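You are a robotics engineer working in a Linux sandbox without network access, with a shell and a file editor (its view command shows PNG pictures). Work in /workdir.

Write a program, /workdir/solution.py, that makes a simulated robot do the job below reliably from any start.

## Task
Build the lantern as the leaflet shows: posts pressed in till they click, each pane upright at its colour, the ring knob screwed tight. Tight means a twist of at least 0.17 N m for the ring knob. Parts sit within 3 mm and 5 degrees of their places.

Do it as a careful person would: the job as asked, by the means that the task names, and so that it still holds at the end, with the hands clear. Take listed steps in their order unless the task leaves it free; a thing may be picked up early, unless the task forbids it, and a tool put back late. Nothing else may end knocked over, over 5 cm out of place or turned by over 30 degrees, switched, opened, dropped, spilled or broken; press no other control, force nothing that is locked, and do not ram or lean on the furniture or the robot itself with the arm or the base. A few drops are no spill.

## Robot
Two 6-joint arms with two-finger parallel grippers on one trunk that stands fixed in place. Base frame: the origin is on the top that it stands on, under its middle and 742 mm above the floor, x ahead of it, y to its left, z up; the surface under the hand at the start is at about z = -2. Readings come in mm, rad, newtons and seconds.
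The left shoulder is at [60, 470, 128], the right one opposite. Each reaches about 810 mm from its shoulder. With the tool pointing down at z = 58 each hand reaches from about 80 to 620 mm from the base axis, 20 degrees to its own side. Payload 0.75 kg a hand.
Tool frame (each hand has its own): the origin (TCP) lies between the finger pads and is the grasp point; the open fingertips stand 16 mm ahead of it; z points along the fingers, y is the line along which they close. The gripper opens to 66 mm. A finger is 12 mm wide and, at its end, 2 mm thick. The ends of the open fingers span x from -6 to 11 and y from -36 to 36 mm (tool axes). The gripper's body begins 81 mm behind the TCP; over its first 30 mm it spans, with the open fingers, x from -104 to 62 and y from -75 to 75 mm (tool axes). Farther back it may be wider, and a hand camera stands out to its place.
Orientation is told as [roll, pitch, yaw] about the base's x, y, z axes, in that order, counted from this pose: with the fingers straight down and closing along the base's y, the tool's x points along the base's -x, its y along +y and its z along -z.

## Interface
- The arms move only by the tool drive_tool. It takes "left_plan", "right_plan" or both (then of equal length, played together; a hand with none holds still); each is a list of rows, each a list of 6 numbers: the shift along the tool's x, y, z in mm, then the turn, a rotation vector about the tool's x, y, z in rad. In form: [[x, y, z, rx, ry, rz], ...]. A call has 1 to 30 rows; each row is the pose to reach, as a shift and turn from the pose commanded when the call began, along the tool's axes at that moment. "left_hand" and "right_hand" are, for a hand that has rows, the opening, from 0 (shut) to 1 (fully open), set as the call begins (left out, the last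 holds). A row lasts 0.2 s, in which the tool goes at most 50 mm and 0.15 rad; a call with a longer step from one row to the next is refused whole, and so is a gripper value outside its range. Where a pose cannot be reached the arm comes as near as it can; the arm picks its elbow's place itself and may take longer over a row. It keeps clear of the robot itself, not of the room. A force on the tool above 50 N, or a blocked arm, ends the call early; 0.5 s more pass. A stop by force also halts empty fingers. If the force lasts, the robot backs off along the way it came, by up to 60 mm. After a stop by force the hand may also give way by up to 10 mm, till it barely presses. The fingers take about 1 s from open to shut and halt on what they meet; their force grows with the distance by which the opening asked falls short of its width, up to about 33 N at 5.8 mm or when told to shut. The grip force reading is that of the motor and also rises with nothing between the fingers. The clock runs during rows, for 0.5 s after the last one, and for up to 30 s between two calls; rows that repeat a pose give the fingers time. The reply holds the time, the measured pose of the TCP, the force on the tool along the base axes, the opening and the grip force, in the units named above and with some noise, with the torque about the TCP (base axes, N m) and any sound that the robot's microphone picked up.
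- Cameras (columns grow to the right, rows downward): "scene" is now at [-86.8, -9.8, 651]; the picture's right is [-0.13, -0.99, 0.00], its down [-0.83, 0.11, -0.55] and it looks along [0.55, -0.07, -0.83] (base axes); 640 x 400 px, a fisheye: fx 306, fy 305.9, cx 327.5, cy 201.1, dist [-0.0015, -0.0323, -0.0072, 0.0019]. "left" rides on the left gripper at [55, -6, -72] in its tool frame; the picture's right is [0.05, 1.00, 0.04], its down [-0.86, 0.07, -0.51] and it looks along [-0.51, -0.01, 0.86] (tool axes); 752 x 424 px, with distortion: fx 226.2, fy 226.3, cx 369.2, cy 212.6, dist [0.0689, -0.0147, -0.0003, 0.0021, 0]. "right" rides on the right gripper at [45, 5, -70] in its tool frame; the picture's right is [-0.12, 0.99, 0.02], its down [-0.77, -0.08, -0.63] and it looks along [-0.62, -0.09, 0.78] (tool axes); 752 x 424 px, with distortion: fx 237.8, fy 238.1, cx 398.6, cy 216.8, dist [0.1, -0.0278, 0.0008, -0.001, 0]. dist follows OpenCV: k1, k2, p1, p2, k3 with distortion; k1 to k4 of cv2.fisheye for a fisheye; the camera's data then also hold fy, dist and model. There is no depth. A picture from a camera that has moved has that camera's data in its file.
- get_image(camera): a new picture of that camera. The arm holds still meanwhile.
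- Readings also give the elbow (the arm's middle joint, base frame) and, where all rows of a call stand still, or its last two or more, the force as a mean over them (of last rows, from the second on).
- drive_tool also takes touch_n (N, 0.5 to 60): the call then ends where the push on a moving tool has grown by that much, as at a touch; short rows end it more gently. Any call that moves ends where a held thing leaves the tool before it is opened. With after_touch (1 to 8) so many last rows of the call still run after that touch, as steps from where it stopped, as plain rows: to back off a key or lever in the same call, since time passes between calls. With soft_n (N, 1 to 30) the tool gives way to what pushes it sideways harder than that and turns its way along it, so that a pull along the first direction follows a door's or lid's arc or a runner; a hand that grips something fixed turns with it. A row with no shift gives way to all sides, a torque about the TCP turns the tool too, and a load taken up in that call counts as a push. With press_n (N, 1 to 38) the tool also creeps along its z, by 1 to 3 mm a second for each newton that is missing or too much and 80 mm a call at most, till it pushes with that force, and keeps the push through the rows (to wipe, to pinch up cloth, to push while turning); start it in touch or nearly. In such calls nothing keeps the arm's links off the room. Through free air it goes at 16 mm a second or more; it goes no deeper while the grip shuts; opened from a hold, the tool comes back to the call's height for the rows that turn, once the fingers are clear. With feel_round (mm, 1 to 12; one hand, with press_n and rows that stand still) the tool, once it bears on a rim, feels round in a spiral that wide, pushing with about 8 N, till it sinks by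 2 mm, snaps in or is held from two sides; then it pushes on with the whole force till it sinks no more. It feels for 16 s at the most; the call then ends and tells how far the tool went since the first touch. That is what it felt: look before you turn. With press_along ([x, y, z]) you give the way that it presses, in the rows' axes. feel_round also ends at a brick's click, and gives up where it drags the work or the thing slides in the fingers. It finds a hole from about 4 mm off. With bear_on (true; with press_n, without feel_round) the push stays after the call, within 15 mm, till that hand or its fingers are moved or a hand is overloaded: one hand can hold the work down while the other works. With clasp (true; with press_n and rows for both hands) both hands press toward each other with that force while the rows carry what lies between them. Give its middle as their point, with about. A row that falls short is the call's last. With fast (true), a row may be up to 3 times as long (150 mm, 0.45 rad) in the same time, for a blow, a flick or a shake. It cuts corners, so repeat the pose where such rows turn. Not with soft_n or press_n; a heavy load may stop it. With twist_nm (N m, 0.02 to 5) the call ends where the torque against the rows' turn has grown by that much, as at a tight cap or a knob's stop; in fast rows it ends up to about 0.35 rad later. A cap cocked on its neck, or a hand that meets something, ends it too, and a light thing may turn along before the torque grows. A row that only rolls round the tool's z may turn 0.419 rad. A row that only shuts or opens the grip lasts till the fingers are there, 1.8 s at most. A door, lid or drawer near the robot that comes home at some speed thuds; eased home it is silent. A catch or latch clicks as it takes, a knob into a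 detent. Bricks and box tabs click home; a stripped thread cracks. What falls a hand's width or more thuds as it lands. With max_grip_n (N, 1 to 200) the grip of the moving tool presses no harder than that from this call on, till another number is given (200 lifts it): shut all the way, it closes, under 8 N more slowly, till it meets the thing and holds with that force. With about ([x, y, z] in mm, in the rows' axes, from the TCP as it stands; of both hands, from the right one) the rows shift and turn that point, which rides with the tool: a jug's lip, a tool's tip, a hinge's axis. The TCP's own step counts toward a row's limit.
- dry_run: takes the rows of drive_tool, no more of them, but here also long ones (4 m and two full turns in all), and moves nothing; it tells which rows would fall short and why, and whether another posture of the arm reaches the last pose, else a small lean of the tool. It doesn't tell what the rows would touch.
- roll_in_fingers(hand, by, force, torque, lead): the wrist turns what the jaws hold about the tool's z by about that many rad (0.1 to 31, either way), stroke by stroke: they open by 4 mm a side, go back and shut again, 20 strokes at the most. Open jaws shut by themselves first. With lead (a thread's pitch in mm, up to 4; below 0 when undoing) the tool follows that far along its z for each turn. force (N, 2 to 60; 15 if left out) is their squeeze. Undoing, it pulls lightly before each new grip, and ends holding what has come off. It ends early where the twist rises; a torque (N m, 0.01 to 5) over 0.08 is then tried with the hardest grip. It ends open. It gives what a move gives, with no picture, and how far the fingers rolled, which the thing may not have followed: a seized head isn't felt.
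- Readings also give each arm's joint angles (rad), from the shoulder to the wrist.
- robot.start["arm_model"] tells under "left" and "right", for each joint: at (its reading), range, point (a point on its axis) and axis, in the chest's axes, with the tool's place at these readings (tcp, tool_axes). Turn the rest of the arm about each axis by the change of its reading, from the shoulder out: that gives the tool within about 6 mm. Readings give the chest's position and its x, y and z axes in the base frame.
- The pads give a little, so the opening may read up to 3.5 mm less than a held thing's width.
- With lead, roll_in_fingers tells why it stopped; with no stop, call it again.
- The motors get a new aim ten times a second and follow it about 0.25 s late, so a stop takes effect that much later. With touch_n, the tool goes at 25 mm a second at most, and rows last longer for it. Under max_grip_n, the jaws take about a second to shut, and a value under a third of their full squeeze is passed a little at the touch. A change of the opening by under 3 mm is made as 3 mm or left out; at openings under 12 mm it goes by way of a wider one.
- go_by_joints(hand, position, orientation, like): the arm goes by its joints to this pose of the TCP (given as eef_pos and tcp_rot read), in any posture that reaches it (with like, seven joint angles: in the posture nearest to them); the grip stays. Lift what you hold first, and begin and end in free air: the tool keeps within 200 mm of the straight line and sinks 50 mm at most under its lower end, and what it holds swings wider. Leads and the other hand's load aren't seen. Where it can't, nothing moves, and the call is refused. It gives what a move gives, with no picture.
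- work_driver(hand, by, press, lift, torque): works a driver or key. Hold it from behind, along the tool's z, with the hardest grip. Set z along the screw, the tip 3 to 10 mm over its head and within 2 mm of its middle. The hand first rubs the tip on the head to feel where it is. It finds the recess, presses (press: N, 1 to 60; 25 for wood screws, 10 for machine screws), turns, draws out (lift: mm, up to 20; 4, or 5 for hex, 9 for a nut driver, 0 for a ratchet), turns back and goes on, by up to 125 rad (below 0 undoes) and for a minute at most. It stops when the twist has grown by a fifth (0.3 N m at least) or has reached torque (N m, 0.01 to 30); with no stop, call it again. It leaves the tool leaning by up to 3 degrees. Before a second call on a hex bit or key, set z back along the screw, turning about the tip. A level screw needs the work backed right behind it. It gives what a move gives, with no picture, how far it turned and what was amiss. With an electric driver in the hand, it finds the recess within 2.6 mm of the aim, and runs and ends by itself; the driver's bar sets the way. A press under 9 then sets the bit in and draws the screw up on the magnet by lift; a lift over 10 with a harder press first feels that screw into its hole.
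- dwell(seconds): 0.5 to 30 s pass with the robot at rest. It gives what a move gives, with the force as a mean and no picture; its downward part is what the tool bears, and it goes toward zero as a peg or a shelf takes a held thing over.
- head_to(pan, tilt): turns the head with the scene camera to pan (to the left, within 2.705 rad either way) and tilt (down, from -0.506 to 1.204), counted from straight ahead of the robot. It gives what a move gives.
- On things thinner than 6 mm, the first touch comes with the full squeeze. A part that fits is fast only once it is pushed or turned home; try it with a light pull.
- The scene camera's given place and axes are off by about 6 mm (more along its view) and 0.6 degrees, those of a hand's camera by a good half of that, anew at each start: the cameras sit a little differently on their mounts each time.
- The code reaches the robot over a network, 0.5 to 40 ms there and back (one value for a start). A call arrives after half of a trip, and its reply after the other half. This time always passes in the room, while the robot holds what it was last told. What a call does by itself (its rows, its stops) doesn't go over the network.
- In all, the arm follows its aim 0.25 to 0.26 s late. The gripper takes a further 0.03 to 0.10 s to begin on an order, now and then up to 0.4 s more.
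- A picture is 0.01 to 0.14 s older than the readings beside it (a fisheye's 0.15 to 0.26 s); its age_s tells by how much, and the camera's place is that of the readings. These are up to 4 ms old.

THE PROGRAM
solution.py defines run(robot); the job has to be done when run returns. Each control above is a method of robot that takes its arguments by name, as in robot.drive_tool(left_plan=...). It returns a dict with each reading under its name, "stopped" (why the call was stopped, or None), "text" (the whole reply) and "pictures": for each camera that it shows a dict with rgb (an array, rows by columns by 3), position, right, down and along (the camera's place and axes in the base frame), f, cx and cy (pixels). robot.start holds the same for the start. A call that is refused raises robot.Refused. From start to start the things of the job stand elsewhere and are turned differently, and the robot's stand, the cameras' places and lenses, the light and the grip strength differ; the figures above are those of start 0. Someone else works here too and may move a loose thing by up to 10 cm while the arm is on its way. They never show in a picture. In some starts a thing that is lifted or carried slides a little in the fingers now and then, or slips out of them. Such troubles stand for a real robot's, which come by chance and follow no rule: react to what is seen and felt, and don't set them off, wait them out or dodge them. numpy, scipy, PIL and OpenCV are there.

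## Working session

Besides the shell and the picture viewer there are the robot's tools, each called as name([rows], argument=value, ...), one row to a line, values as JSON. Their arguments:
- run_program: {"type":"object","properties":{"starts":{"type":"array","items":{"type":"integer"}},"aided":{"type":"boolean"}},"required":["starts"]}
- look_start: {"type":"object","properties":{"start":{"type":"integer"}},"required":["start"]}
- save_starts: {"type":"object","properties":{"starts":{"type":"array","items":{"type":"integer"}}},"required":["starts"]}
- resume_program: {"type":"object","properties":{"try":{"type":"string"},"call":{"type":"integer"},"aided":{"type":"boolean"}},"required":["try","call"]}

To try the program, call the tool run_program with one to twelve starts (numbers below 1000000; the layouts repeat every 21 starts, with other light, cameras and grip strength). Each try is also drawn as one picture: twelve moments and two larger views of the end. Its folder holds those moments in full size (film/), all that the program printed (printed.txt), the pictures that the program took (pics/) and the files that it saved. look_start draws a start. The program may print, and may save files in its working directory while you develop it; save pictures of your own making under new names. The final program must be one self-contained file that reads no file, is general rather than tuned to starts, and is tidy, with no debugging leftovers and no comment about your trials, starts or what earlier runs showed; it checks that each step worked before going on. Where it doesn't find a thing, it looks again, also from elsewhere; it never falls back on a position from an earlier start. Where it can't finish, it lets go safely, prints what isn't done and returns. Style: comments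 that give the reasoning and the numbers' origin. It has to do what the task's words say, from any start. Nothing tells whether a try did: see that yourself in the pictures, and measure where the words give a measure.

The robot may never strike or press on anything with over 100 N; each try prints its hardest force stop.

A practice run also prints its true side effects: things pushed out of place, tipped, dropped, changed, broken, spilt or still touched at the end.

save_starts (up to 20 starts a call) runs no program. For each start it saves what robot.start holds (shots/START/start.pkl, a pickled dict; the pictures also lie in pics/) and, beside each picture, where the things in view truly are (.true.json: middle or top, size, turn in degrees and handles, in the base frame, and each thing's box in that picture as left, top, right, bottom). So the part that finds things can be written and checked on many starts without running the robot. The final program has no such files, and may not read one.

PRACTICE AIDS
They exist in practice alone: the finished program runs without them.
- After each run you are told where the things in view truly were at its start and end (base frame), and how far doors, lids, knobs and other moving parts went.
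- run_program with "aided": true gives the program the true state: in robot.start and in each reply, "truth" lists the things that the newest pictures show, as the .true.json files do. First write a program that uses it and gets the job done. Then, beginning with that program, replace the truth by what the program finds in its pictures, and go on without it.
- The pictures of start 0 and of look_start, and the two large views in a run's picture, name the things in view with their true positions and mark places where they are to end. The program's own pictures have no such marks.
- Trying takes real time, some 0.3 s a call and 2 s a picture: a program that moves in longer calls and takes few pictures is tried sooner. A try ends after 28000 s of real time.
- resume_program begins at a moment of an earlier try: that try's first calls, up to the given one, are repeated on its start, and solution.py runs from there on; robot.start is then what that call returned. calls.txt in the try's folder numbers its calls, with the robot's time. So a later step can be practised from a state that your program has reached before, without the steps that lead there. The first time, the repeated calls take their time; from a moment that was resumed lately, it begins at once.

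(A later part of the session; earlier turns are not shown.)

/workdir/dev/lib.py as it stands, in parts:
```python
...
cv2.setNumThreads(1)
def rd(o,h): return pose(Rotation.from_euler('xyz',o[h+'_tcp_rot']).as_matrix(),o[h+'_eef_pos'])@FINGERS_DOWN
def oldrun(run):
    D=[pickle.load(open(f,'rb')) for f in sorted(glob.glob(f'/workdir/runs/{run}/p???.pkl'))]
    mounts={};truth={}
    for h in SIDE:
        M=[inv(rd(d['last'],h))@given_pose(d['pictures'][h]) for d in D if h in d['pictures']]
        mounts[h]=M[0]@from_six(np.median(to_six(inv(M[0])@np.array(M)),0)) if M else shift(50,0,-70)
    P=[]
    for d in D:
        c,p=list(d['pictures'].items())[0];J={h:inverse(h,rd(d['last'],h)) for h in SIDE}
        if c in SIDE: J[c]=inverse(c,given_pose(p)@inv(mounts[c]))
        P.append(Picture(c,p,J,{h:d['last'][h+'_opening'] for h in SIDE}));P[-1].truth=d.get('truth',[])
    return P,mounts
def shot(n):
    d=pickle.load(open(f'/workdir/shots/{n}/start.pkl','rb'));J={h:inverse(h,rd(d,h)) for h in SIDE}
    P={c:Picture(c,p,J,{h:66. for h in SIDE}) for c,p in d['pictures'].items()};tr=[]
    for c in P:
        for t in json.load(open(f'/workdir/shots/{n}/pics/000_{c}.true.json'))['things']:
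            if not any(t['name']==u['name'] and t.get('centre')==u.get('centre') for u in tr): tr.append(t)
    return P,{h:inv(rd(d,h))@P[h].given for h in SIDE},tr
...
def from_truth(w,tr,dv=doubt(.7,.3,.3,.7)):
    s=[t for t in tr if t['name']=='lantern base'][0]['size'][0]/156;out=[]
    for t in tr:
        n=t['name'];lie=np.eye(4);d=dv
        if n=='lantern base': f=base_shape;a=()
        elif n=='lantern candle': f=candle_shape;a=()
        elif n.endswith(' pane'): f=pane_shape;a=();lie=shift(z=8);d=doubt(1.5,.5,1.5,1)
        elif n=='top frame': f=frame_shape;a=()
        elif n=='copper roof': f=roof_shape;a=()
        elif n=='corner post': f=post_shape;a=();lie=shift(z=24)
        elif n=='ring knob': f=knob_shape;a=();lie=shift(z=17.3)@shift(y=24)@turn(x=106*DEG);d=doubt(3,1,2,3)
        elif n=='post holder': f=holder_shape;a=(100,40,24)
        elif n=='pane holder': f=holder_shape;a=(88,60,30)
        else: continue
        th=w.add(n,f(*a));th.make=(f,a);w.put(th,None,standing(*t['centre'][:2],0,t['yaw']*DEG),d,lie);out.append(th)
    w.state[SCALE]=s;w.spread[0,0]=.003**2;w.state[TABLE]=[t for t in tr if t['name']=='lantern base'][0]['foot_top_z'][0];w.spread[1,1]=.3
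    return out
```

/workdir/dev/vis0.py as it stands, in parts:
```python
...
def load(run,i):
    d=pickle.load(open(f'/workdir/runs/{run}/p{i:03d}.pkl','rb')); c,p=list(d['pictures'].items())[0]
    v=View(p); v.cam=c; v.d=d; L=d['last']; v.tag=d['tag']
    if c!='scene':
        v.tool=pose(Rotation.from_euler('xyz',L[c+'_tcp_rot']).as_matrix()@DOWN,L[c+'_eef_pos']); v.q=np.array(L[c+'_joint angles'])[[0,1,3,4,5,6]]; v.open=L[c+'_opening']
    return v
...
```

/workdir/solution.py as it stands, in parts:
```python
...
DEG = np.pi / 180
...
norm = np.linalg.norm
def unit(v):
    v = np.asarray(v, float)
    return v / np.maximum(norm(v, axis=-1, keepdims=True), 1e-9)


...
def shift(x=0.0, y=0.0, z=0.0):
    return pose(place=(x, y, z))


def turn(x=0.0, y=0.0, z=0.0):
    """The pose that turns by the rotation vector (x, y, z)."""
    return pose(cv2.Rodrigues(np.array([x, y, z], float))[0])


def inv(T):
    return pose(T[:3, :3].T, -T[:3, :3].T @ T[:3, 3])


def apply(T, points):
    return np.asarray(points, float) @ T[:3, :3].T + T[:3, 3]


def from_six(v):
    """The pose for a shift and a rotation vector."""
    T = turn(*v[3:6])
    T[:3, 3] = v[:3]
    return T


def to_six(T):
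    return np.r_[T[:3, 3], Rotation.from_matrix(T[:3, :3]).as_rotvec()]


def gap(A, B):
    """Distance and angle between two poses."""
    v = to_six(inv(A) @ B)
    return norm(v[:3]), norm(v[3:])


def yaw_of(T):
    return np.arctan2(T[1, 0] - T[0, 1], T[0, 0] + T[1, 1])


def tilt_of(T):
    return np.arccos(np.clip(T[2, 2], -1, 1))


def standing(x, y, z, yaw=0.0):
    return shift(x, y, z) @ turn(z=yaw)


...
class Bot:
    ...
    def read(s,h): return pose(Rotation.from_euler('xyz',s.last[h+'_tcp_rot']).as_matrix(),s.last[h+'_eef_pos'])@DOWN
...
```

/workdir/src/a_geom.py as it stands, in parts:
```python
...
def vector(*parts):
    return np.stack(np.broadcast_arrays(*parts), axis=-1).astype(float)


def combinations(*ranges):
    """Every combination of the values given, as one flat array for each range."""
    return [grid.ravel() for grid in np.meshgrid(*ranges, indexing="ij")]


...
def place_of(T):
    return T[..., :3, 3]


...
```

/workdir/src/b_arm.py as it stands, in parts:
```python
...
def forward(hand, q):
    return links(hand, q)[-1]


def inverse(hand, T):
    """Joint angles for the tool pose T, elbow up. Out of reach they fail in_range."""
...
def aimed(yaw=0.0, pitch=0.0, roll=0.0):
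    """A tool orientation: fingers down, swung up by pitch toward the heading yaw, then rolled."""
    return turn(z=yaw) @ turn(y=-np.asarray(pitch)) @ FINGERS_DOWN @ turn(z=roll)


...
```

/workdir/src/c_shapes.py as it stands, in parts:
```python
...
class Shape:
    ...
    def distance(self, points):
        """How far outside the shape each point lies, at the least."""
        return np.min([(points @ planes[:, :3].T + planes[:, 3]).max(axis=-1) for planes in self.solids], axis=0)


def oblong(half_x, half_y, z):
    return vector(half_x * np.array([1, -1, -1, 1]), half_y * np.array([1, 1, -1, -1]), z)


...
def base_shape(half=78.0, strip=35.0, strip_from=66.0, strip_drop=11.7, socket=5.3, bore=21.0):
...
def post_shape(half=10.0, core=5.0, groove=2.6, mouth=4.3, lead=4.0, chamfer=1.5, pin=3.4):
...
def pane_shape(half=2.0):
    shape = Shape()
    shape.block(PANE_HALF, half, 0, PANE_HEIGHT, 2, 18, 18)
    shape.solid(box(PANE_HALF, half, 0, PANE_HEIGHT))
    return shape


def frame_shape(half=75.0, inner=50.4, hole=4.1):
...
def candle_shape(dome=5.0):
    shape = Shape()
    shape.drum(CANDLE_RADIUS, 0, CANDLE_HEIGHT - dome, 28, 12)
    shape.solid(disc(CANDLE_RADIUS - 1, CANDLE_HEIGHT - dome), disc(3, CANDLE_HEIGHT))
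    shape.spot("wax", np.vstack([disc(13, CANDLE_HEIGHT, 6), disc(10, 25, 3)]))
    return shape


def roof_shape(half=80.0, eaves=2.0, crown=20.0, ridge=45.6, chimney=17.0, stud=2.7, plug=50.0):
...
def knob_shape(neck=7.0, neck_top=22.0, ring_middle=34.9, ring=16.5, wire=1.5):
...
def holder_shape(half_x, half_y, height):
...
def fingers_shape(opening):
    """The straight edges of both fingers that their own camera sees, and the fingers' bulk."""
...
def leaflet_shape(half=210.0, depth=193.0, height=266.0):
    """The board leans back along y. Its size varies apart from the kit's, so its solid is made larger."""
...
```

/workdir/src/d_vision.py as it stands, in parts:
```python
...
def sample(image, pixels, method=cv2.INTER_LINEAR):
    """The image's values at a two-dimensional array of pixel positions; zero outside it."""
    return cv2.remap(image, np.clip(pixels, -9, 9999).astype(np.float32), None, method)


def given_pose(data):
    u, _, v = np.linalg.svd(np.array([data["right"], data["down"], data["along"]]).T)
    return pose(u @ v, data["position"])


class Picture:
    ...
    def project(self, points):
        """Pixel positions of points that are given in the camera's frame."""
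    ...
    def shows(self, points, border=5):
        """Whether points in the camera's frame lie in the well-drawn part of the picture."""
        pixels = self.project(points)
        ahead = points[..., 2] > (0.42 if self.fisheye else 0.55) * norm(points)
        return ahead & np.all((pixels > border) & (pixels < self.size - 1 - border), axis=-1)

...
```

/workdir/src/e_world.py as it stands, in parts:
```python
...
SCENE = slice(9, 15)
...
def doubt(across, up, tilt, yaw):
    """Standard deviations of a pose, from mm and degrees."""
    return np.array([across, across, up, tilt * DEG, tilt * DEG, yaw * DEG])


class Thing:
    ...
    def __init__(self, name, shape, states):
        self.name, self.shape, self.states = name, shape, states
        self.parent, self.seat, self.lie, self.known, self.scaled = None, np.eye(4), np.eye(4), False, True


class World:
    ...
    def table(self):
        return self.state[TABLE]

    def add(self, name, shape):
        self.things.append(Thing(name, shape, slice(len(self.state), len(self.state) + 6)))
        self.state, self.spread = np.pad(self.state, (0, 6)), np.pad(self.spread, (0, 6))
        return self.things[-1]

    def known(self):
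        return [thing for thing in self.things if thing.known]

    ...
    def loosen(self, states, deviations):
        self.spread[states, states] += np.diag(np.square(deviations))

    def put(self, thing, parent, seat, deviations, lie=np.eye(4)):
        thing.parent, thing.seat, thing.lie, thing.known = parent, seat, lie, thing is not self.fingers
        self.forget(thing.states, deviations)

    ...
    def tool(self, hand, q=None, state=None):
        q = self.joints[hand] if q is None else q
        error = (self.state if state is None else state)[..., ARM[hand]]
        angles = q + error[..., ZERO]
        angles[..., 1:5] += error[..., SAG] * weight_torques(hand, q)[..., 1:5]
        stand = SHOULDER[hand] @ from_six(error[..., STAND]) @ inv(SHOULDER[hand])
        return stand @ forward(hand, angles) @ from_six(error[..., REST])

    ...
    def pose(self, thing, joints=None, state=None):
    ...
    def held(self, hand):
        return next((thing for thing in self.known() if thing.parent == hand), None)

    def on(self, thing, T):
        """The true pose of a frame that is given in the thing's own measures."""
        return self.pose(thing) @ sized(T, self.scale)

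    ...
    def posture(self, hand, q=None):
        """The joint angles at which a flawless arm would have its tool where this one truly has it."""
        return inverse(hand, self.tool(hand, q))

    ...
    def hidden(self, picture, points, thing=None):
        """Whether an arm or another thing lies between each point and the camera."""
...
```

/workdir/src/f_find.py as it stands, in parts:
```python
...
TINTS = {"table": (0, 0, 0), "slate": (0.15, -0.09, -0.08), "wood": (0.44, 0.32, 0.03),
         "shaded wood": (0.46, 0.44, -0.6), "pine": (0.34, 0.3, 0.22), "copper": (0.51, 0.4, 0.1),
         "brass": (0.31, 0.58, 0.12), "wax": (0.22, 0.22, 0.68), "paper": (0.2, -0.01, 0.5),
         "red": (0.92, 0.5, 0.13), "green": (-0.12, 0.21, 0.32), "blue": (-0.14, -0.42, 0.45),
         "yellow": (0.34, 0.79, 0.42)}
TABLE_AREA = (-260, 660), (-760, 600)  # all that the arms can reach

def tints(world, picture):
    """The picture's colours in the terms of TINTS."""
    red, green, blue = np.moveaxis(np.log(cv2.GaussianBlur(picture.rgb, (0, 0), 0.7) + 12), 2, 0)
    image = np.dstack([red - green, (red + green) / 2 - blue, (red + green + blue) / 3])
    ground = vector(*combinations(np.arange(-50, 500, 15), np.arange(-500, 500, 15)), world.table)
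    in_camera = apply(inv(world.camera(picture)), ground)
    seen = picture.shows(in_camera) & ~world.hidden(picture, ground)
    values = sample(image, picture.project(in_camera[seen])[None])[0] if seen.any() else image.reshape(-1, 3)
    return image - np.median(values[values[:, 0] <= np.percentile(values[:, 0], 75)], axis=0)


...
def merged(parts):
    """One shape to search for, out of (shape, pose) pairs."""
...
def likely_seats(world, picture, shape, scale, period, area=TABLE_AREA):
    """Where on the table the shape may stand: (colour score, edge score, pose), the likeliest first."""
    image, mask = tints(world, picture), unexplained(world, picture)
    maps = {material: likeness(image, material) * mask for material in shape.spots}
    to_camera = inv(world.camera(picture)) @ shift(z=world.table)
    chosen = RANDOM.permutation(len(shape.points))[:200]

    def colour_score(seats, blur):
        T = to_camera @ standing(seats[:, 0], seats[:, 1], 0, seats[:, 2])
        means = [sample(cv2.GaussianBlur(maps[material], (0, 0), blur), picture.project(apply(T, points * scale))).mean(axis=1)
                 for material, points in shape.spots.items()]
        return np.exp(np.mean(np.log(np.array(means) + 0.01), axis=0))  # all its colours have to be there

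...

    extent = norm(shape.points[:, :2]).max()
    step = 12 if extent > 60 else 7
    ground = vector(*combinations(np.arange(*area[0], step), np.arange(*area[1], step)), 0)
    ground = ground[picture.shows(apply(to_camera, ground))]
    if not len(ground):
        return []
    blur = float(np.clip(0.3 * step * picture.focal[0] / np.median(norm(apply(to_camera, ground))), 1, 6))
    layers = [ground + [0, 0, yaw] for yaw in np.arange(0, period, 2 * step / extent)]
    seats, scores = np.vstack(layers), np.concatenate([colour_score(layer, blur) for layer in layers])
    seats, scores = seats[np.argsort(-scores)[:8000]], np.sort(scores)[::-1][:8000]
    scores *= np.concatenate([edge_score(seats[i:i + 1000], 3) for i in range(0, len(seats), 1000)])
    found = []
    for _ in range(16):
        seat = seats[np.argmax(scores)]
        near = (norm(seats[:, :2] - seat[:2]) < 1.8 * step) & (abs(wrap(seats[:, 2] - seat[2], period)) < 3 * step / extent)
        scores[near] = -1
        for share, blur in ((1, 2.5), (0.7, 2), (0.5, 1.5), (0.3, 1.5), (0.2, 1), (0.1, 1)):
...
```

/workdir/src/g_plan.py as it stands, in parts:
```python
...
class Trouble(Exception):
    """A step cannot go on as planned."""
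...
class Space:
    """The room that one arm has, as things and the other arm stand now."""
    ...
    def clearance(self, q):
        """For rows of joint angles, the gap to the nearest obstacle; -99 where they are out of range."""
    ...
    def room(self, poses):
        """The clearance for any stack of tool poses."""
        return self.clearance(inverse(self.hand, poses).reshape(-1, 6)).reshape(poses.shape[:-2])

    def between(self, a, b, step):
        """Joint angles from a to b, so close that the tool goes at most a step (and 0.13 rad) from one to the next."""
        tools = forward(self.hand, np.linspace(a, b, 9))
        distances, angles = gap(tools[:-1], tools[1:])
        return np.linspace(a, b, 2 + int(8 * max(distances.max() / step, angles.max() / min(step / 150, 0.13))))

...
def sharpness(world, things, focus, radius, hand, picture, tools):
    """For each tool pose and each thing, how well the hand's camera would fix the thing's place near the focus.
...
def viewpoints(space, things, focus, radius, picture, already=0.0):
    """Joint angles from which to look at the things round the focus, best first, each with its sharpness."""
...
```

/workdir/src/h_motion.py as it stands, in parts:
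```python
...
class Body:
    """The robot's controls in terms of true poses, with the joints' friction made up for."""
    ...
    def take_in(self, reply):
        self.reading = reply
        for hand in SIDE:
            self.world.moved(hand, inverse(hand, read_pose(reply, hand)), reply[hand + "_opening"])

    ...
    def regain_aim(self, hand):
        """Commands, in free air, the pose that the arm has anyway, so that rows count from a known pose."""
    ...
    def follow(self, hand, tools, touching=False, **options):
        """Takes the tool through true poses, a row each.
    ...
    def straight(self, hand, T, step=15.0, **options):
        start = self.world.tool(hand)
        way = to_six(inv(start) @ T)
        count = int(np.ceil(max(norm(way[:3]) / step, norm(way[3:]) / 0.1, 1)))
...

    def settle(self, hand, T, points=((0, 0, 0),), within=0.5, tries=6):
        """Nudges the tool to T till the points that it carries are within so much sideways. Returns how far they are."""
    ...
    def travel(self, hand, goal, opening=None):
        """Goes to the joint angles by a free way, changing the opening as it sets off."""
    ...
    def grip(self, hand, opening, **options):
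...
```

```bash
cd /workdir && cat > src/i_kit.py <<'E'
# ----------------------------------------------------------------------------
# The kit: how each part is held, how it can lie on the table and where it belongs
# ----------------------------------------------------------------------------

ALL_ROUND = np.arange(24) * 15 * DEG
FRAME_LEVEL = BASE_TOP + POST_HEIGHT
ROOF_LEVEL = FRAME_LEVEL + FRAME_HEIGHT - ROOF_PLUG


def grips(points, yaws, pitches, backs=(0,)):
    """Tool poses on a part: at each point, heading and pitch (degrees), drawn back by each distance."""
    index, yaw, pitch, back = combinations(range(len(points)), yaws, pitches, backs)
    return pose(np.eye(3), np.array(points)[index]) @ aimed(yaw * DEG, pitch * DEG) @ shift(z=-back)


class Kind:
    """width: between the fingers; spare: how much wider they open to go round it; spins: the turns
    that leave it looking the same; lies: its resting poses on the table; engage: how far above
    its seat it first meets the lantern; rise: from how far above it goes straight down;
    keys: the points that have to be in line for it to go in."""

    def __init__(self, shape, width, spare, grips, spins, lies, engage=0.0, rise=25.0, keys=((0, 0, 0),)):
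        self.shape, self.width, self.spare, self.grips, self.lies = shape, width, spare, grips, lies
        self.spins, self.engage, self.rise, self.keys = turn(z=spins), engage, rise, np.array(keys, float)


PITCHES = (0, 15, 30, 45, -15, -30, -45)
BASE = Kind(base_shape(), 2 * RING_RADIUS, 14, grips([(0, 0, BASE_TOP + 3)], ALL_ROUND / DEG, (0, 15, 30), [FINGERTIP]),
            [0], [np.eye(4)])
POST = Kind(post_shape(), 20, 14, grips([(0, 0, POST_HEIGHT - 16)], [0], PITCHES + (60, -60)), QUARTERS,
            [shift(0, 75, 10) @ turn(x=np.pi / 2)], TENON, TENON + 20, [(0, 0, -TENON)])
CANDLE = Kind(candle_shape(), 2 * CANDLE_RADIUS, 16, grips([(0, 0, CANDLE_HEIGHT - 16)], [0], PITCHES), ALL_ROUND,
              [np.eye(4)], RING_HEIGHT, POST_HEIGHT + PIN - 25)
PANE = Kind(pane_shape(), 4, 16, grips([(x, 0, PANE_HEIGHT - 5) for x in (0, -18, 18)], [0], PITCHES), [0, np.pi],
            [shift(0, 74, 2) @ turn(x=np.pi / 2)], POST_HEIGHT, POST_HEIGHT + PIN + 12, [(PANE_HALF, 0, 0), (-PANE_HALF, 0, 0)])
FRAME = Kind(frame_shape(), 24.6, 18, grips([(0, 62.7, 3.5)], [0, 180], PITCHES, [FINGERTIP]), QUARTERS,
             [np.eye(4)], PIN, PIN + 18, oblong(POST_PITCH, POST_PITCH, 0))
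ROOF = Kind(roof_shape(), 34, 18, grips([(0, 0, ROOF_TOP - 15)], np.arange(6) * 15, PITCHES, [11]), QUARTERS,
            [np.eye(4)], ROOF_PLUG, ROOF_PLUG + 18, oblong(50, 50, 0))
KNOB = Kind(knob_shape(), 2 * NUT_RADIUS, 18,
            np.vstack([grips([(0, 0, 7)], [0], [0], [11]), grips([(0, 0, 7)], [90], (54, 60, -54, -60, 80, -80, 106, -106), [8])]),
            [0, np.pi], [shift(0, 24, 17) @ turn(x=106 * DEG), np.eye(4)], STUD_TOP - ROOF_TOP, STUD_TOP - ROOF_TOP + 14)

# In their holders posts stand 47 mm apart, and panes 45 mm apart and 8 mm above the table.
POST_SLOTS = shift(47 * (np.arange(4) - 1.5), 0, 24)
PANE_SLOTS = standing(45 * (np.arange(4) - 1.5), 0, 8, np.pi / 2)
POST_SEATS = turn(z=QUARTERS) @ shift(POST_PITCH, POST_PITCH, BASE_TOP)
PANE_SEATS = dict(zip(COLOURS, turn(z=QUARTERS) @ standing(POST_PITCH, 0, BASE_TOP, np.pi / 2)))


E
cat > src/j_scout.py <<'E'
# ----------------------------------------------------------------------------
# Keeping track of the kit
# ----------------------------------------------------------------------------


class Scout(Body):
    def __init__(self, robot):
        super().__init__(robot)
        world = self.world
        self.base = self.part("base", BASE)
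        self.posts = [self.part("post", POST) for _ in POST_SLOTS]
        self.panes = [self.part("pane", PANE) for _ in PANE_SLOTS]
        self.candle = self.part("candle", CANDLE, shift(z=BASE_TOP))
        self.frame = self.part("top frame", FRAME, shift(z=FRAME_LEVEL))
        self.roof = self.part("roof", ROOF, shift(z=ROOF_LEVEL))
        self.knob = self.part("ring knob", KNOB, shift(z=ROOF_LEVEL + ROOF_TOP))
        self.post_holder = world.add("post holder", holder_shape(100, 40, 24))
        self.pane_holder = world.add("pane holder", holder_shape(88, 60, 30))
        self.leaflet = world.add("leaflet", leaflet_shape())
        self.leaflet.scaled = False
        for holder, parts, slots in ((self.post_holder, self.posts, POST_SLOTS), (self.pane_holder, self.panes, PANE_SLOTS)):
            for part, slot in zip(parts, slots):
                part.parent, part.seat = holder, slot
        self.pan = None

    def part(self, name, kind, home=None):
        thing = self.world.add(name, kind.shape)
        thing.kind, thing.home = kind, home
        return thing

    def family(self, thing):
        """The thing and what stands in it."""
        return [thing] + [other for other in self.world.things if other.parent is thing]

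    def park(self, hand):
        """Takes the arm up and back, out of the other's way and of the head's view."""
        goal = inverse(hand, shift(290, SHOULDER[hand][1, 3], 340) @ aimed())
        if norm(goal - self.world.posture(hand)) > 0.2:
            self.travel(hand, goal)

    def wake(self):
        """Learns from the fingers how the cameras sit, then draws both arms in and up, before anything is known."""
        world = self.world
        for hand in SIDE:
            self.see_fingers(self.pictures[hand])
        for hand in SIDE:
            start = world.posture(hand)
            lifted = inverse(hand, shift(z=40) @ world.tool(hand))
            drawn_in = np.r_[start[0], inverse(hand, shift(290, SHOULDER[hand][1, 3], 340) @ aimed())[1:]]
            space = Space(world, hand)
            self.follow(hand, forward(hand, np.vstack([space.between(start, lifted, 30), space.between(lifted, drawn_in, 30)])))
            self.regain_aim(hand)
        for hand in SIDE:
            self.park(hand)
            self.see_fingers(self.snap(hand))

    def see_fingers(self, picture):
        world = self.world
        world.fingers.shape = fingers_shape(world.openings[picture.camera])
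        world.put(world.fingers, picture.camera, np.eye(4), np.zeros(6))
        world.see(picture, world.fingers, 0.7)

    def overview(self, pan):
        if pan != self.pan:
            self.call("head_to", pan=pan, tilt=1.15)
            self.call("dwell", seconds=0.6)  # the fisheye's pictures are a quarter of a second old
            self.world.loosen(SCENE, doubt(0.7, 0.7, 0.1, 0.1))
            self.pan = pan
        return self.snap("scene")

    def spot(self, picture, thing, area=TABLE_AREA):
        """Searches a picture for a thing that stands or lies on the table. Returns whether it is there."""
        world, family = self.world, self.family(thing)
        before = thing.parent, thing.seat, thing.lie, world.state.copy(), world.spread.copy()
        for member in family:
            member.known = False
        guesses = []
        for lie in thing.kind.lies if thing.kind else [np.eye(4)]:
            spins = 1 if tilt_of(lie) > 0.1 else len(thing.kind.spins) if thing.kind else 2
            shape = merged([(thing.shape, lie)] + [(member.shape, member.seat) for member in family[1:]])
            guesses += [(colour * edge, colour, seat, lie) for colour, edge, seat
                        in likely_seats(world, picture, shape, world.scale, 2 * np.pi / spins, area)[:2]]
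        for _, colour, seat, lie in sorted(guesses, key=lambda guess: -guess[0]):
            world.put(thing, None, seat, doubt(6, 0.15, 0.15, 5), lie)
            if colour > 0.2 and world.see(picture, thing, 0.5 if picture.fisheye else 0.6):
                for member in family[1:]:
                    world.put(member, thing, member.seat, doubt(1, 0.3, 1.2, 3))
                return True
        thing.parent, thing.seat, thing.lie, world.state, world.spread = before
        thing.known = False
        return False

    def find(self, things):
        """Searches for things with the head, turned several ways, and then with the hands' cameras."""
        for hand in SIDE:
            self.park(hand)
        for pan in (0.0, -0.8, 0.8):
            picture = self.overview(pan)
            things = [thing for thing in things if not self.spot(picture, thing)]
            if not self.leaflet.known:
                self.spot_leaflet(picture)
            if not things:
                return
        for reach, heading, hand in itertools.product((240, 380), (0, 40, 80, 110), SIDE):
            waist = SHOULDER[hand] @ turn(z=SIDE[hand] * heading * DEG)
            goal = inverse(hand, waist @ shift(reach, 0, 210) @ aimed())
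            if Space(self.world, hand).clearance(goal[None])[0] > 30:
                self.travel(hand, goal)
                picture = self.snap(hand)
                things = [thing for thing in things if not self.spot(picture, thing)]
                if not things:
                    return
        raise Trouble("cannot find the " + ", ".join(thing.name for thing in things))

    def spot_leaflet(self, picture):
        """The leaflet only has to be kept clear of, so the search alone places it well enough."""
        guesses = [guess for size in (0.94, 0.98, 1.02, 1.06)
                   for guess in likely_seats(self.world, picture, self.leaflet.shape, size, None)]
        self.world.put(self.leaflet, None, max(guesses, key=lambda guess: guess[0] * guess[1])[2], np.zeros(6))

    def view(self, hand, things, focus, radius, already=0.0, extra=()):
        """Takes the hand's camera to a good view of the things round the focus. Returns that view's sharpness."""
        if self.world.openings[hand] < FULL_OPENING - 5 and not self.world.held(hand):
            if Space(self.world, hand, FULL_OPENING).room(self.world.tool(hand)) < 5:
                self.park(hand)
            self.grip(hand, FULL_OPENING)
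        for goal, gained in viewpoints(Space(self.world, hand, extra=extra), things, focus, radius, self.pictures[hand], already):
            try:
                self.travel(hand, goal)
                return gained
            except Trouble as trouble:
                print("looking from elsewhere:", trouble)
        raise Trouble(f"the {hand} camera cannot get a view")

    def measure(self, cameras, things):
        """Takes pictures and fits the things. For each thing: the list of its fits' outcomes."""
        outcomes = {thing: [] for thing in things}
        for camera in cameras:
            picture = self.snap(camera)
            for thing in things:
                outcomes[thing].append(self.world.see(picture, thing))
        return outcomes

    def survey(self):
        """Finds the kit, and learns each arm's errors by looking at the kit from several postures."""
        world = self.world
        self.wake()
        landmarks = [self.base, self.post_holder, self.roof, self.frame, self.pane_holder, self.candle]
        self.find(landmarks + [self.knob])
        for hand in SIDE:
            visited = [world.posture(hand)]
            for count in range(7):
                focus = place_of(world.pose(self.base))
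                sight = aimed(RANDOM.uniform(-np.pi, np.pi, 600), RANDOM.uniform(0, 1, 600), RANDOM.uniform(-2, 2, 600))
                tools = pose(np.eye(3), focus) @ sight @ shift(z=-RANDOM.uniform(260, 380, 600)) @ turn(y=0.3) @ shift(-50, 0, 70)
                goals = inverse(hand, tools[Space(world, hand).room(tools) > 60])
                fresh = norm(goals[:, None] - visited).min(axis=1)
                # Small steps at first, while the pictures' content can be foretold only roughly.
                visited.append(goals[np.argmin(abs(fresh - 0.4 * count - 0.4))])
                self.travel(hand, visited[-1])
                picture = self.snap(hand)
                for thing in landmarks:
                    if gap(world.camera(picture), world.pose(thing))[0] < 520:
                        world.see(picture, thing, 0.7)
            self.park(hand)

    def name_panes(self):
        """Tells the panes apart by the colour of their top edges, seen from close by."""
        world, votes, gained = self.world, np.zeros((4, 4)), 0.0
        focus = place_of(world.on(self.pane_holder, shift(z=PANE_HEIGHT)))
        hand = min(SIDE, key=lambda hand: norm(place_of(SHOULDER[hand]) - focus))
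        for attempt in range(5):
            gained = gained + self.view(hand, self.panes, focus, 70, gained)
            for pane in self.panes:
                world.loosen(pane.states, doubt(0.7, 0.1, 1, 0.7))
            seen = self.measure([hand], self.family(self.pane_holder))
            picture = self.pictures[hand]
            for i, pane in enumerate(self.panes):
                rim = apply(world.pose(pane), vector(np.linspace(-48, 48, 20), 0, PANE_HEIGHT) * world.scale)
                in_camera = apply(inv(world.camera(picture)), rim)
                shown = picture.shows(in_camera) & ~world.hidden(picture, rim, pane) & bool(seen[pane][0])
                votes[i] += hue_votes(sample(picture.rgb, picture.project(in_camera)[None])[0][shown])
            order = votes.argmax(axis=1)
            if attempt and len(set(order)) == 4 and np.all(votes.max(axis=1) > 0.6 * votes.sum(axis=1) + 3):
                for pane, colour in zip(self.panes, order):
                    pane.name, pane.home = COLOURS[colour] + " pane", PANE_SEATS[COLOURS[colour]]
                return
        raise Trouble("cannot tell the panes' colours")


E
python - <<'E'
s=open('src/f_find.py').read()
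s=s.replace('''def tints(world, picture):
    """The picture's colours in the terms of TINTS."""
    red, green, blue = np.moveaxis(np.log(cv2.GaussianBlur(picture.rgb, (0, 0), 0.7) + 12), 2, 0)
    image = np.dstack([red - green, (red + green) / 2 - blue, (red + green + blue) / 3])
''','''def log_colours(rgb):
    red, green, blue = np.moveaxis(np.log(rgb + 12), -1, 0)
    return vector(red - green, (red + green) / 2 - blue, (red + green + blue) / 3)


def hue_votes(rgb):
    """How many of the pixels have the hue of each of the four colours; the base's slate is grey."""
    chroma = log_colours(rgb)[:, :2]
    hues = unit([np.subtract(TINTS[colour], TINTS["slate"])[:2] for colour in COLOURS])
    return np.sum((unit(chroma) @ hues.T > np.cos(20 * DEG)) & (norm(chroma) > 0.2)[:, None], axis=0)


def tints(world, picture):
    """The picture's colours in the terms of TINTS."""
    image = log_colours(cv2.GaussianBlur(picture.rgb, (0, 0), 0.7))
''')
s=s.replace('''pose), the likeliest first."""''','''pose), the likeliest first.

    It looks the same after a turn by the period. With no period, its y axis points away from the robot.
    """''')
s=s.replace('''    layers = [ground + [0, 0, yaw] for yaw in np.arange(0, period, 2 * step / extent)]
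''','''    if period is None:
        period, ground[:, 2] = 1.6, np.arctan2(-ground[:, 0], ground[:, 1]) - 0.8
    layers = [ground + [0, 0, yaw] for yaw in np.arange(0, period, 2 * step / extent)]
''')
open('src/f_find.py','w').write(s)
s=open('src/e_world.py').read()
s=s.replace('''        self.name, self.shape, self.states = name, shape, states
''','''        self.name, self.shape, self.states, self.kind, self.home = name, shape, states, None, None
''')
open('src/e_world.py','w').write(s)
E
cat > dev/z_debug.py <<'E'


# ---- DEBUG LAYER ----
import pickle, time, traceback, zlib, base64
np.set_printoptions(suppress=True, precision=2, linewidth=200)
LOG = dict(pics=[], fits=[], calls=[], marks=[])
NCALL = [0]
def note(*a): print('  #%d' % NCALL[0], *a, file=NOTES); NOTES.flush()
NOTES = open('notes.txt', 'w')
_print = print
def print(*a, **k):
    if 'file' not in k: _print('>> #%d' % NCALL[0], *a, file=NOTES)
    else: _print(*a, **k)
def dump(w, full=False):
    ix = lambda p: w.things.index(p) if isinstance(p, Thing) else p
    return dict(state=w.state.copy(), spread=w.spread.copy() if full else w.spread.astype(np.float32), mounts=w.mounts, joints=dict(w.joints), openings=dict(w.openings),
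                things=[dict(name=t.name, parent=ix(t.parent), seat=t.seat, lie=t.lie, known=t.known, home=t.home) for t in w.things])
_call, _snap, _see = Body.call, Body.snap, World.see
def call(self, control, **k):
    r = _call(self, control, **k); NCALL[0] += 1
    LOG['calls'].append((control, k, {a: b for a, b in r.items() if a != 'pictures'}))
    odd = [l for l in r['text'].splitlines() if not l.startswith(('left_', 'right_', 'time', 'chest', 'head', 'left joints', 'right joints', 'stops so far'))]
    if odd and control != 'get_image': note(control, ' / '.join(odd)[:400])
    return r
def snap(self, camera):
    p = _snap(self, camera); p.index = len(LOG['pics'])
    LOG['pics'].append(dict(call=NCALL[0], world=dump(self.world), pic={k: v for k, v in p.__dict__.items() if k not in ('rgb', 'vivid', 'grains')}, truth=LOG['calls'][-1][2].get('truth')))
    return p
def see(self, picture, thing, *a, **k):
    r = _see(self, picture, thing, *a, **k)
    if r is not None: LOG['fits'].append((getattr(picture, 'index', -1), self.things.index(thing), r, thing.match, thing.count, thing.surprise, thing.fitted))
    if r is False: note('miss', thing.name, 'pic', getattr(picture, 'index', -1), picture.camera, 'm%.2f n%d s%.0f' % (thing.match, thing.count, thing.surprise))
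    return r
Body.call, Body.snap, World.see = call, snap, see
def mark(job, name):
    extra = {k: v for k, v in job.__dict__.items() if k in ('aim', 'aim_known', 'lead', 'pan', 'done')}
    LOG['marks'].append(pickle.dumps(dict(name=name, call=NCALL[0], world=dump(job.world, True), extra=extra))); note('MARK', name, 't=%.0f cpu=%.0f' % (job.reading['time'], time.process_time()))
def restore(w, d):
    w.state, w.spread, w.mounts, w.joints, w.openings = d['state'].copy(), d['spread'].astype(float), d['mounts'], dict(d['joints']), dict(d['openings'])
    for t, e in zip(w.things, d['things']):
        t.__dict__.update(e)
        if isinstance(t.parent, int): t.parent = w.things[t.parent]
def resumed(robot, blob):
    m = pickle.loads(zlib.decompress(base64.b64decode(blob)))
    class R:
        start = dict(robot.dwell(seconds=0.5))
        def __getattr__(s, k): return getattr(robot, k)
    R.start['pictures'] = {c: robot.get_image(camera=c)['pictures'][c] for c in ('left', 'right')}
    job = Job(R()); restore(job.world, m['world']); job.__dict__.update(m['extra']); job.take_in(R.start); NCALL[0] = m['call'] + 3
    return job
def run(robot):
    try: trial(robot)
    except Exception: note(traceback.format_exc()); _print(traceback.format_exc()[-300:])
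    finally: pickle.dump(LOG, open('log.pkl', 'wb')); NOTES.close()
E
cat > dev/build.sh <<'E'
#!/bin/bash
# build.sh [trial.py]  -> solution.py
cd /workdir; cat src/[a-z]_*.py > solution.py
if [ -n "$1" ]; then cat dev/z_debug.py "$@" >> solution.py; else sed -i '/^ *note(/d; /^ *mark(/d; /# DEV$/d' solution.py; fi
python -m py_compile solution.py && wc -l solution.py
E
chmod +x dev/build.sh; cat > /tmp/tr.py <<'E'
def trial(robot):
    j=Scout(robot); j.survey(); j.name_panes(); mark(j,'surveyed'); w=j.world
    note(w.scale*156,w.table)
    for t in w.known(): note(t.name,place_of(w.pose(t)),yaw_of(w.pose(t))/DEG)
    for h in SIDE: j.park(h)
    for h in SIDE:
        T=shift(230,-SIDE[h]*130,290)@aimed(SIDE[h]*1.,.4); j.travel(h,inverse(h,T))
        for k in range(4):
            U=T@from_six(RANDOM.normal(size=6)*doubt(3,3,1,1)); o=[]
            for i in range(5): j.straight(h,U,5); o.append(j.settle(h,U,[(0,0,0),(50,0,140)],.5,0))
            note('settle',np.array(o))
        note(j.lead[h].ravel()*1e3)
        for tgt in [shift(0,0,200)@aimed(SIDE[h]*1.5,.5), w.tool(OTHER[h])@shift(z=20)]:
            tgt=pose(T[:3,:3],place_of(tgt)); v=to_six(inv(j.aim[h])@tgt); r=robot.dry_run(**{h+'_plan':np.outer(np.arange(1,31)/30,v).tolist()}); NCALL[0]+=1
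            note(r['text'][:700],[k for k in r if k!='text'][:6],Space(w,h).room(j.aim[h]@from_six(np.outer(np.arange(1,31)/30,v))).round())
E
dev/build.sh /tmp/tr.py
cat > dev/fake.py <<'E'
# a kinematic stand-in for the robot, to catch plain bugs: pictures are stale, fits are assumed right
from lib import *
import lib
class Fake:
    class Refused(Exception): pass
    def __init__(s,n):
        s.start=pickle.load(open(f'/workdir/shots/{n}/start.pkl','rb'));s.T={h:rd(s.start,h) for h in SIDE};s.o={h:66. for h in SIDE};s.n=0;s.rows=0;s.width=lambda h:0
    def rep(s):
        s.n+=1;r={k:v for k,v in s.start.items() if k!='pictures'};r['text']=''
        for h in SIDE: r[h+'_eef_pos']=place_of(s.T[h]);r[h+'_tcp_rot']=Rotation.from_matrix((s.T[h]@FINGERS_DOWN)[:3,:3]).as_euler('xyz');r[h+'_opening']=s.o[h]
        return r
    def drive_tool(s,**k):
        for h in SIDE:
            if h+'_plan' in k:
                P=from_six(np.vstack([np.zeros(6),k[h+'_plan']]));d,a=gap(P[:-1],P[1:]);s.rows+=len(d)
                assert d.max()<50 and a.max()<.15 and len(d)<=30,(d.max(),a.max())
                s.T[h]=s.T[h]@P[-1]
                if h+'_hand' in k: s.o[h]=max(66*k[h+'_hand'],s.width(h))
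        return s.rep()
    def go_by_joints(s,hand,position,orientation,like): s.T[hand]=pose(Rotation.from_euler('xyz',orientation).as_matrix(),position)@FINGERS_DOWN;return s.rep()
    def __getattr__(s,k): return lambda **a:s.rep()
    def get_image(s,camera):
        s.n+=1;d=dict(s.start['pictures'][camera])
        if camera in SIDE: T=s.T[camera]@inv(rd(s.start,camera))@given_pose(d);d.update(position=T[:3,3],right=T[:3,0],down=T[:3,1],along=T[:3,2])
        return dict(text='',pictures={camera:d})
E
cd dev; python - <<'E'
from fake import *
r=Fake(9);j=Scout(r);t=time.time();j.survey();print(r.n,r.rows,time.time()-t)
try: j.name_panes()
except Trouble as e: print(e,time.time()-t)
E
```

```text
1512 solution.py
45 395 11.354643821716309
cannot tell the panes' colours 14.95849895477295
```

run_program(starts=[0,20,15])

```text
start 0: the program ran to its end; ended at 218 s after 98 calls; force stops 0; side effects: none; picture: runs/010_start0/film.png
truly, at the start (base frame, mm): lantern base middle [220.0, -166.0, 14.0], turned 169.0 degrees; lantern candle middle [339.0, 56.0, 30.0], turned 126.0 degrees; green pane middle [426.0, -14.0, 74.0], turned 9.0 degrees; yellow pane middle [432.0, -55.0, 74.0], turned 9.0 degrees; blue pane middle [439.0, -96.0, 74.0], turned 9.0 degrees; red pane middle [446.0, -137.0, 74.0], turned 9.0 degrees; top frame middle [251.0, 409.0, 4.0], turned 43.0 degrees; copper roof middle [370.0, -455.0, 35.0], turned -18.0 degrees; corner post middle [418.0, 309.0, 88.0], turned 83.0 degrees; corner post middle [413.0, 266.0, 88.0], turned -107.0 degrees; corner post middle [407.0, 223.0, 88.0], turned 83.0 degrees; corner post middle [402.0, 180.0, 88.0], turned 172.0 degrees; ring knob middle [233.0, 157.0, 7.0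], turned -30.0 degrees; post holder middle [410.0, 245.0, 9.0], turned -97.0 degrees; pane holder middle [436.0, -77.0, 12.0], turned -81.0 degrees; lantern leaflet middle [622.0, -1.0, 137.0], turned -86.0 degrees
truly, at the end (base frame, mm): lantern base middle [220.0, -166.0, 14.0], turned 169.0 degrees; lantern candle middle [339.0, 56.0, 30.0], turned 126.0 degrees; green pane middle [426.0, -14.0, 74.0], turned 9.0 degrees; yellow pane middle [432.0, -55.0, 74.0], turned 9.0 degrees; blue pane middle [439.0, -96.0, 74.0], turned 9.0 degrees; red pane middle [446.0, -137.0, 74.0], turned 9.0 degrees; top frame middle [251.0, 409.0, 4.0], turned 43.0 degrees; copper roof middle [370.0, -455.0, 35.0], turned -18.0 degrees; corner post middle [418.0, 309.0, 88.0], turned 83.0 degrees; corner post middle [413.0, 266.0, 88.0], turned -107.0 degrees; corner post middle [407.0, 223.0, 88.0], turned 83.0 degrees; corner post middle [402.0, 180.0, 88.0], turned 172.0 degrees; ring knob middle [233.0, 157.0, 7.0], turned -30.0 degrees; pane holder middle [436.0, -77.0, 12.0], turned -81.0 degrees; post holder middle [410.0, 245.0, 9.0], turned -97.0 degrees

start 20: the program ran to its end; ended at 211 s after 97 calls; force stops 0; side effects: none; picture: runs/010_start20/film.png
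truly, at the start (base frame, mm): lantern base middle [204.0, -25.0, 12.0], turned -54.0 degrees; lantern candle middle [193.0, 116.0, 28.0], turned -66.0 degrees; green pane middle [169.0, -181.0, 72.0], turned -26.0 degrees; yellow pane middle [149.0, -222.0, 72.0], turned -26.0 degrees; blue pane middle [115.0, -294.0, 72.0], turned 154.0 degrees; red pane middle [131.0, -259.0, 72.0], turned 154.0 degrees; top frame middle [431.0, 326.0, 2.0], turned 175.0 degrees; copper roof middle [-141.0, -257.0, 33.0], turned 167.0 degrees; corner post middle [437.0, 151.0, 86.0], turned -47.0 degrees; corner post middle [406.0, 120.0, 86.0], turned 46.0 degrees; corner post middle [376.0, 88.0, 86.0], turned -36.0 degrees; corner post middle [346.0, 57.0, 86.0], turned 139.0 degrees; ring knob middle [102.0, 166.0, 4.0], turned -17.0 degrees; lantern leaflet middle [394.0, -167.0, 120.0], turned -120.0 degrees; post holder middle [391.0, 104.0, 7.0], turned -134.0 degrees; pane holder middle [141.0, -239.0, 10.0], turned -116.0 degrees
truly, at the end (base frame, mm): lantern base middle [204.0, -25.0, 12.0], turned -54.0 degrees; lantern candle middle [193.0, 116.0, 28.0], turned -66.0 degrees; green pane middle [169.0, -181.0, 72.0], turned -26.0 degrees; yellow pane middle [149.0, -222.0, 72.0], turned -26.0 degrees; blue pane middle [115.0, -294.0, 72.0], turned 154.0 degrees; red pane middle [131.0, -259.0, 72.0], turned 154.0 degrees; top frame middle [431.0, 326.0, 2.0], turned 175.0 degrees; copper roof middle [-141.0, -257.0, 33.0], turned 167.0 degrees; corner post middle [437.0, 151.0, 86.0], turned -47.0 degrees; corner post middle [406.0, 120.0, 86.0], turned 46.0 degrees; corner post middle [376.0, 88.0, 86.0], turned -36.0 degrees; corner post middle [346.0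, 57.0, 86.0], turned 139.0 degrees; ring knob middle [102.0, 166.0, 4.0], turned -17.0 degrees; lantern leaflet middle [394.0, -167.0, 120.0], turned -120.0 degrees; pane holder middle [141.0, -239.0, 10.0], turned -116.0 degrees; post holder middle [391.0, 104.0, 7.0], turned -134.0 degrees

start 15: the program ran to its end; ended at 215 s after 104 calls; force stops 0; side effects: none; picture: runs/010_start15/film.png
truly, at the start (base frame, mm): lantern base middle [288.0, -34.0, 17.0], turned -108.0 degrees; lantern candle middle [401.0, -94.0, 34.0], turned -122.0 degrees; green pane middle [323.0, -256.0, 81.0], turned 9.0 degrees; yellow pane middle [316.0, -213.0, 81.0], turned 9.0 degrees; blue pane middle [331.0, -300.0, 81.0], turned 9.0 degrees; red pane middle [338.0, -344.0, 81.0], turned 9.0 degrees; top frame middle [154.0, 136.0, 7.0], turned 174.0 degrees; copper roof middle [405.0, -454.0, 40.0], turned -78.0 degrees; corner post middle [374.0, 269.0, 95.0], turned 93.0 degrees; corner post middle [376.0, 222.0, 95.0], turned 93.0 degrees; corner post middle [378.0, 176.0, 95.0], turned -179.0 degrees; corner post middle [380.0, 130.0, 95.0], turned 93.0 degrees; ring knob middle [286.0, 95.0, 9.0], turned -121.0 degrees; pane holder middle [327.0, -280.0, 15.0], turned -81.0 degrees; post holder middle [377.0, 199.0, 12.0], turned -87.0 degrees; lantern leaflet middle [584.0, -30.0, 141.0], turned -83.0 degrees
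truly, at the end (base frame, mm): lantern base middle [288.0, -34.0, 17.0], turned -108.0 degrees; lantern candle middle [401.0, -94.0, 34.0], turned -122.0 degrees; green pane middle [323.0, -256.0, 81.0], turned 9.0 degrees; yellow pane middle [316.0, -213.0, 81.0], turned 9.0 degrees; blue pane middle [331.0, -300.0, 81.0], turned 9.0 degrees; red pane middle [338.0, -344.0, 81.0], turned 9.0 degrees; top frame middle [154.0, 136.0, 7.0], turned 174.0 degrees; copper roof middle [405.0, -454.0, 40.0], turned -78.0 degrees; corner post middle [374.0, 269.0, 95.0], turned 93.0 degrees; corner post middle [376.0, 222.0, 95.0], turned 93.0 degrees; corner post middle [378.0, 176.0, 95.0], turned -179.0 degrees; corner post middle [380.0, 130.0, 95.0], turned 93.0 degrees; ring knob middle [286.0, 95.0, 9.0], turned -121.0 degrees; pane holder middle [327.0, -280.0, 15.0], turned -81.0 degrees; post holder middle [377.0, 199.0, 12.0], turned -87.0 degrees; lantern leaflet middle [584.0, -30.0, 141.0], turned -83.0 degrees
```

```bash
cd /workdir; cut -c1-900 runs/010_start20/notes.txt; grep -h -v "base\|post\|candle\|frame\|roof" runs/010_start0/notes.txt runs/010_start15/notes.txt | grep "miss\|settle\|leaf\|MARK\|knob\| pane" | cut -c1-150; ls runs/010_start0/pics | head -4; sed -n 1,6p runs/010_start0/calls.txt | cut -c1-150; tail -1 runs/010_start0/calls.txt | cut -c1-100
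```

```text
  #49 MARK surveyed t=124 cpu=12
  #49 143.64881341802695 -2.972880416720827
  #49 base [203.99 -23.04  -3.39] -53.57864275864449
  #49 post [345.38  59.65  18.8 ] 46.25616634039767
  #49 post [375.3   90.92  18.92] 46.25616634039767
  #49 post [405.23 122.19  19.05] 46.25616634039767
  #49 post [435.15 153.45  19.17] 46.25616634039767
  #49 blue pane [ 115.86 -292.42    4.63] 154.75028670406104
  #49 red pane [ 133.8  -254.59    4.41] 154.87514088460844
  #49 yellow pane [ 151.54 -217.66    4.38] 154.54840962093434
  #49 green pane [ 167.88 -180.1     4.1 ] 154.02555600178775
  #49 candle [192.83 117.85  -2.24] -31.154497348997186
  #49 top frame [428.74 327.34  -3.1 ] -4.800443963213111
  #49 roof [-138.29 -255.88   -3.05] 77.6648719776125
  #49 ring knob [111.94 188.93  12.68] -19.06989354423316
  #49 post holder [390.38 106.53  -3.12] 46.25616634039767
  #49 pane holder [ 142.5  -236.58   -2.94] 64.45705761235351
  #49 leaflet [ 325.45 -113.39   -2.97] -119.68382393467213
  #57 settle [0.99 0.79 0.86 1.77 0.87]
  #62 settle [1.84 0.91 0.75 0.72 1.2 ]
  #67 settle [0.9  0.63 0.64 1.06 1.4 ]
  #72 settle [1.42 0.77 0.95 1.17 1.17]
  #72 [ -3.55 -11.38 -10.96  -0.26  -4.13  -4.56   1.85   9.27  12.68   3.2    7.9    2.13]
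  #73 left hand would fall short: row 26, 27, 28, 29, 30 (row 26: the arm would meet the robot's body; short by 10.0 mm and 0.0 rad; no clear posture reaches the last pose from here) ['stopped', 'left hand would fall short', 'pictures'] [ 63.  63.  63.  63.  63.  63.  64.  64.  64.  64.  64.  64.  64.  64.  57.  48.  39.  30.  21.  12.   4.  -5. -14. -22. -30. -38. -44. -49. -52. -50.]
  #74 left hand would fall short: row 10, 11, 12, 13, 14, 15, 16, 17, 18, 19, 20, 21, 22, 23, 24, 25, 26, 27, 28, 29, 30 (row 10: the arm is stretched; short by 13.0 mm and 0.0 rad; no clear posture reaches the last pose from here) ['stopped', 'left hand would fall short', 'pictures'] [ 64.  64.  64.  64.  63.  62.  60.  58.  50. -99. -99. -99. -99. -99. -99. -99. -99. -99. -99. -99. -99. -99. -99. -99. -99. -99. -99. -99. -99. -99.]
  #80 settle [1.73 1.21 0.63 1.66 1.72]
  #85 settle [1.86 1.02 1.22 1.67 1.67]
  #90 settle [0.43 0.45 1.12 0.99 0.74]
  #95 settle [1.03 1.28 0.93 1.22 1.01]
  #95 [ -0.59 -12.06  -6.36  -1.7   -2.04  -1.51   3.85   5.06  11.25  -1.06   6.11   1.16]
  #96 right hand would fall short: row 26, 27, 28, 29, 30 (row 26: the arm would meet the robot's body; short by 7.0 mm and 0.0 rad; no clear posture reaches the last pose from here) ['stopped', 'right hand would fall short', 'pictures'] [ 47.  40.  40.  43.  42.  48.  50.  55.  61.  63.  63.  64.  64.  64.  64.  55.  45.  36.  26.  17.   8.  -1. -11. -19. -28. -36. -43. -49. -52. -50.]
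  #97 right hand would fall short: row 26, 27, 28, 29, 30 (row 26: the arm would meet the other arm; short by 6.0 mm and 0.0 rad; no clear posture reaches the last pose from here; it does with the tool turned by [0.489, 0.087, 0.14] rad about the base axes) ['stopped', 'right hand would fall short', 'pictures'] [ 49.  48.  48.  47.  41.  41.  40.  40.  43.  41.  43.  45.  36.  27.  19.  10.   1.  -7. -16. -24. -32. -40. -48. -54. -57. -99. -99. -99. -99. -99.]
  #51 MARK surveyed t=133 cpu=12
  #51 red pane [ 444.48 -139.33    5.45] -171.10630771119312
  #51 blue pane [ 435.76 -100.54    5.34] -171.32746430226604
  #51 yellow pane [431.59 -56.57   5.52] -171.1752905423318
  #51 green pane [424.86 -14.95   4.97] -170.90376578338967
  #51 ring knob [245.22 175.86  13.98] -40.20567473704715
  #51 pane holder [433.75 -78.27  -2.03] 98.98067811934477
  #51 leaflet [512.06  -7.37  -1.69] -88.21004915460244
  #58 settle [1.44 0.96 2.41 0.59 0.86]
  #63 settle [2.4  0.87 0.55 0.68 1.19]
  #68 settle [1.21 1.29 1.06 1.55 1.34]
  #73 settle [0.82 0.87 1.05 0.64 1.62]
  #81 settle [2.18 0.97 1.28 1.33 0.53]
  #86 settle [1.12 2.58 0.93 0.97 0.61]
  #91 settle [0.6  2.33 0.59 1.   1.03]
  #96 settle [2.55 1.69 2.1  0.67 0.48]
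  #11 miss ring knob pic 2 scene m0.43 n72 s1
  #11 miss ring knob pic 2 scene m0.43 n72 s0
  #11 miss ring knob pic 2 scene m0.17 n80 s0
  #11 miss ring knob pic 2 scene m0.33 n76 s0
  #14 miss ring knob pic 3 scene m0.49 n73 s3
  #14 miss ring knob pic 3 scene m0.35 n77 s1
  #14 miss ring knob pic 3 scene m0.22 n79 s1
  #14 miss ring knob pic 3 scene m0.18 n45 s10
  #17 miss ring knob pic 4 scene m0.46 n72 s0
  #17 miss ring knob pic 4 scene m0.47 n72 s0
  #17 miss ring knob pic 4 scene m0.14 n79 s0
  #17 miss ring knob pic 4 scene m0.23 n79 s1
  #57 MARK surveyed t=131 cpu=16
  #57 red pane [ 346.06 -341.21    5.56] -170.45937656514465
  #57 blue pane [ 339.45 -298.05    5.58] -169.44840252295393
  #57 green pane [ 331.64 -253.72    5.38] -170.0107418713638
  #57 yellow pane [ 324.38 -209.6     5.12] -170.10333923626183
  #57 ring knob [313.94  90.26  14.53] -118.30190893989612
  #57 pane holder [ 335.06 -275.42   -2.4 ] 99.87084677903995
  #57 leaflet [499.07 -51.    -2.2 ] -83.91781763857713
  #64 settle [2.81 0.95 0.95 0.89 2.57]
  #69 settle [2.53 0.73 0.66 1.52 0.88]
  #74 settle [2.14 0.86 1.26 1.1  1.18]
  #79 settle [1.05 0.75 0.66 0.7  0.67]
  #87 settle [2.38 1.68 1.55 1.39 0.76]
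  #92 settle [0.96 1.29 1.47 1.75 1.6 ]
  #97 settle [0.59 1.29 1.17 1.74 0.86]
  #102 settle [1.53 1.16 1.76 0.99 2.15]
000_left.json
000_left.png
000_right.json
000_right.png
1 3.7 s drive_tool
2 4.5 s go_by_joints
3 9.0 s drive_tool
4 9.8 s go_by_joints
5 12.2 s drive_tool
6 12.2 s get_image
98 217.9 s dry_run
```

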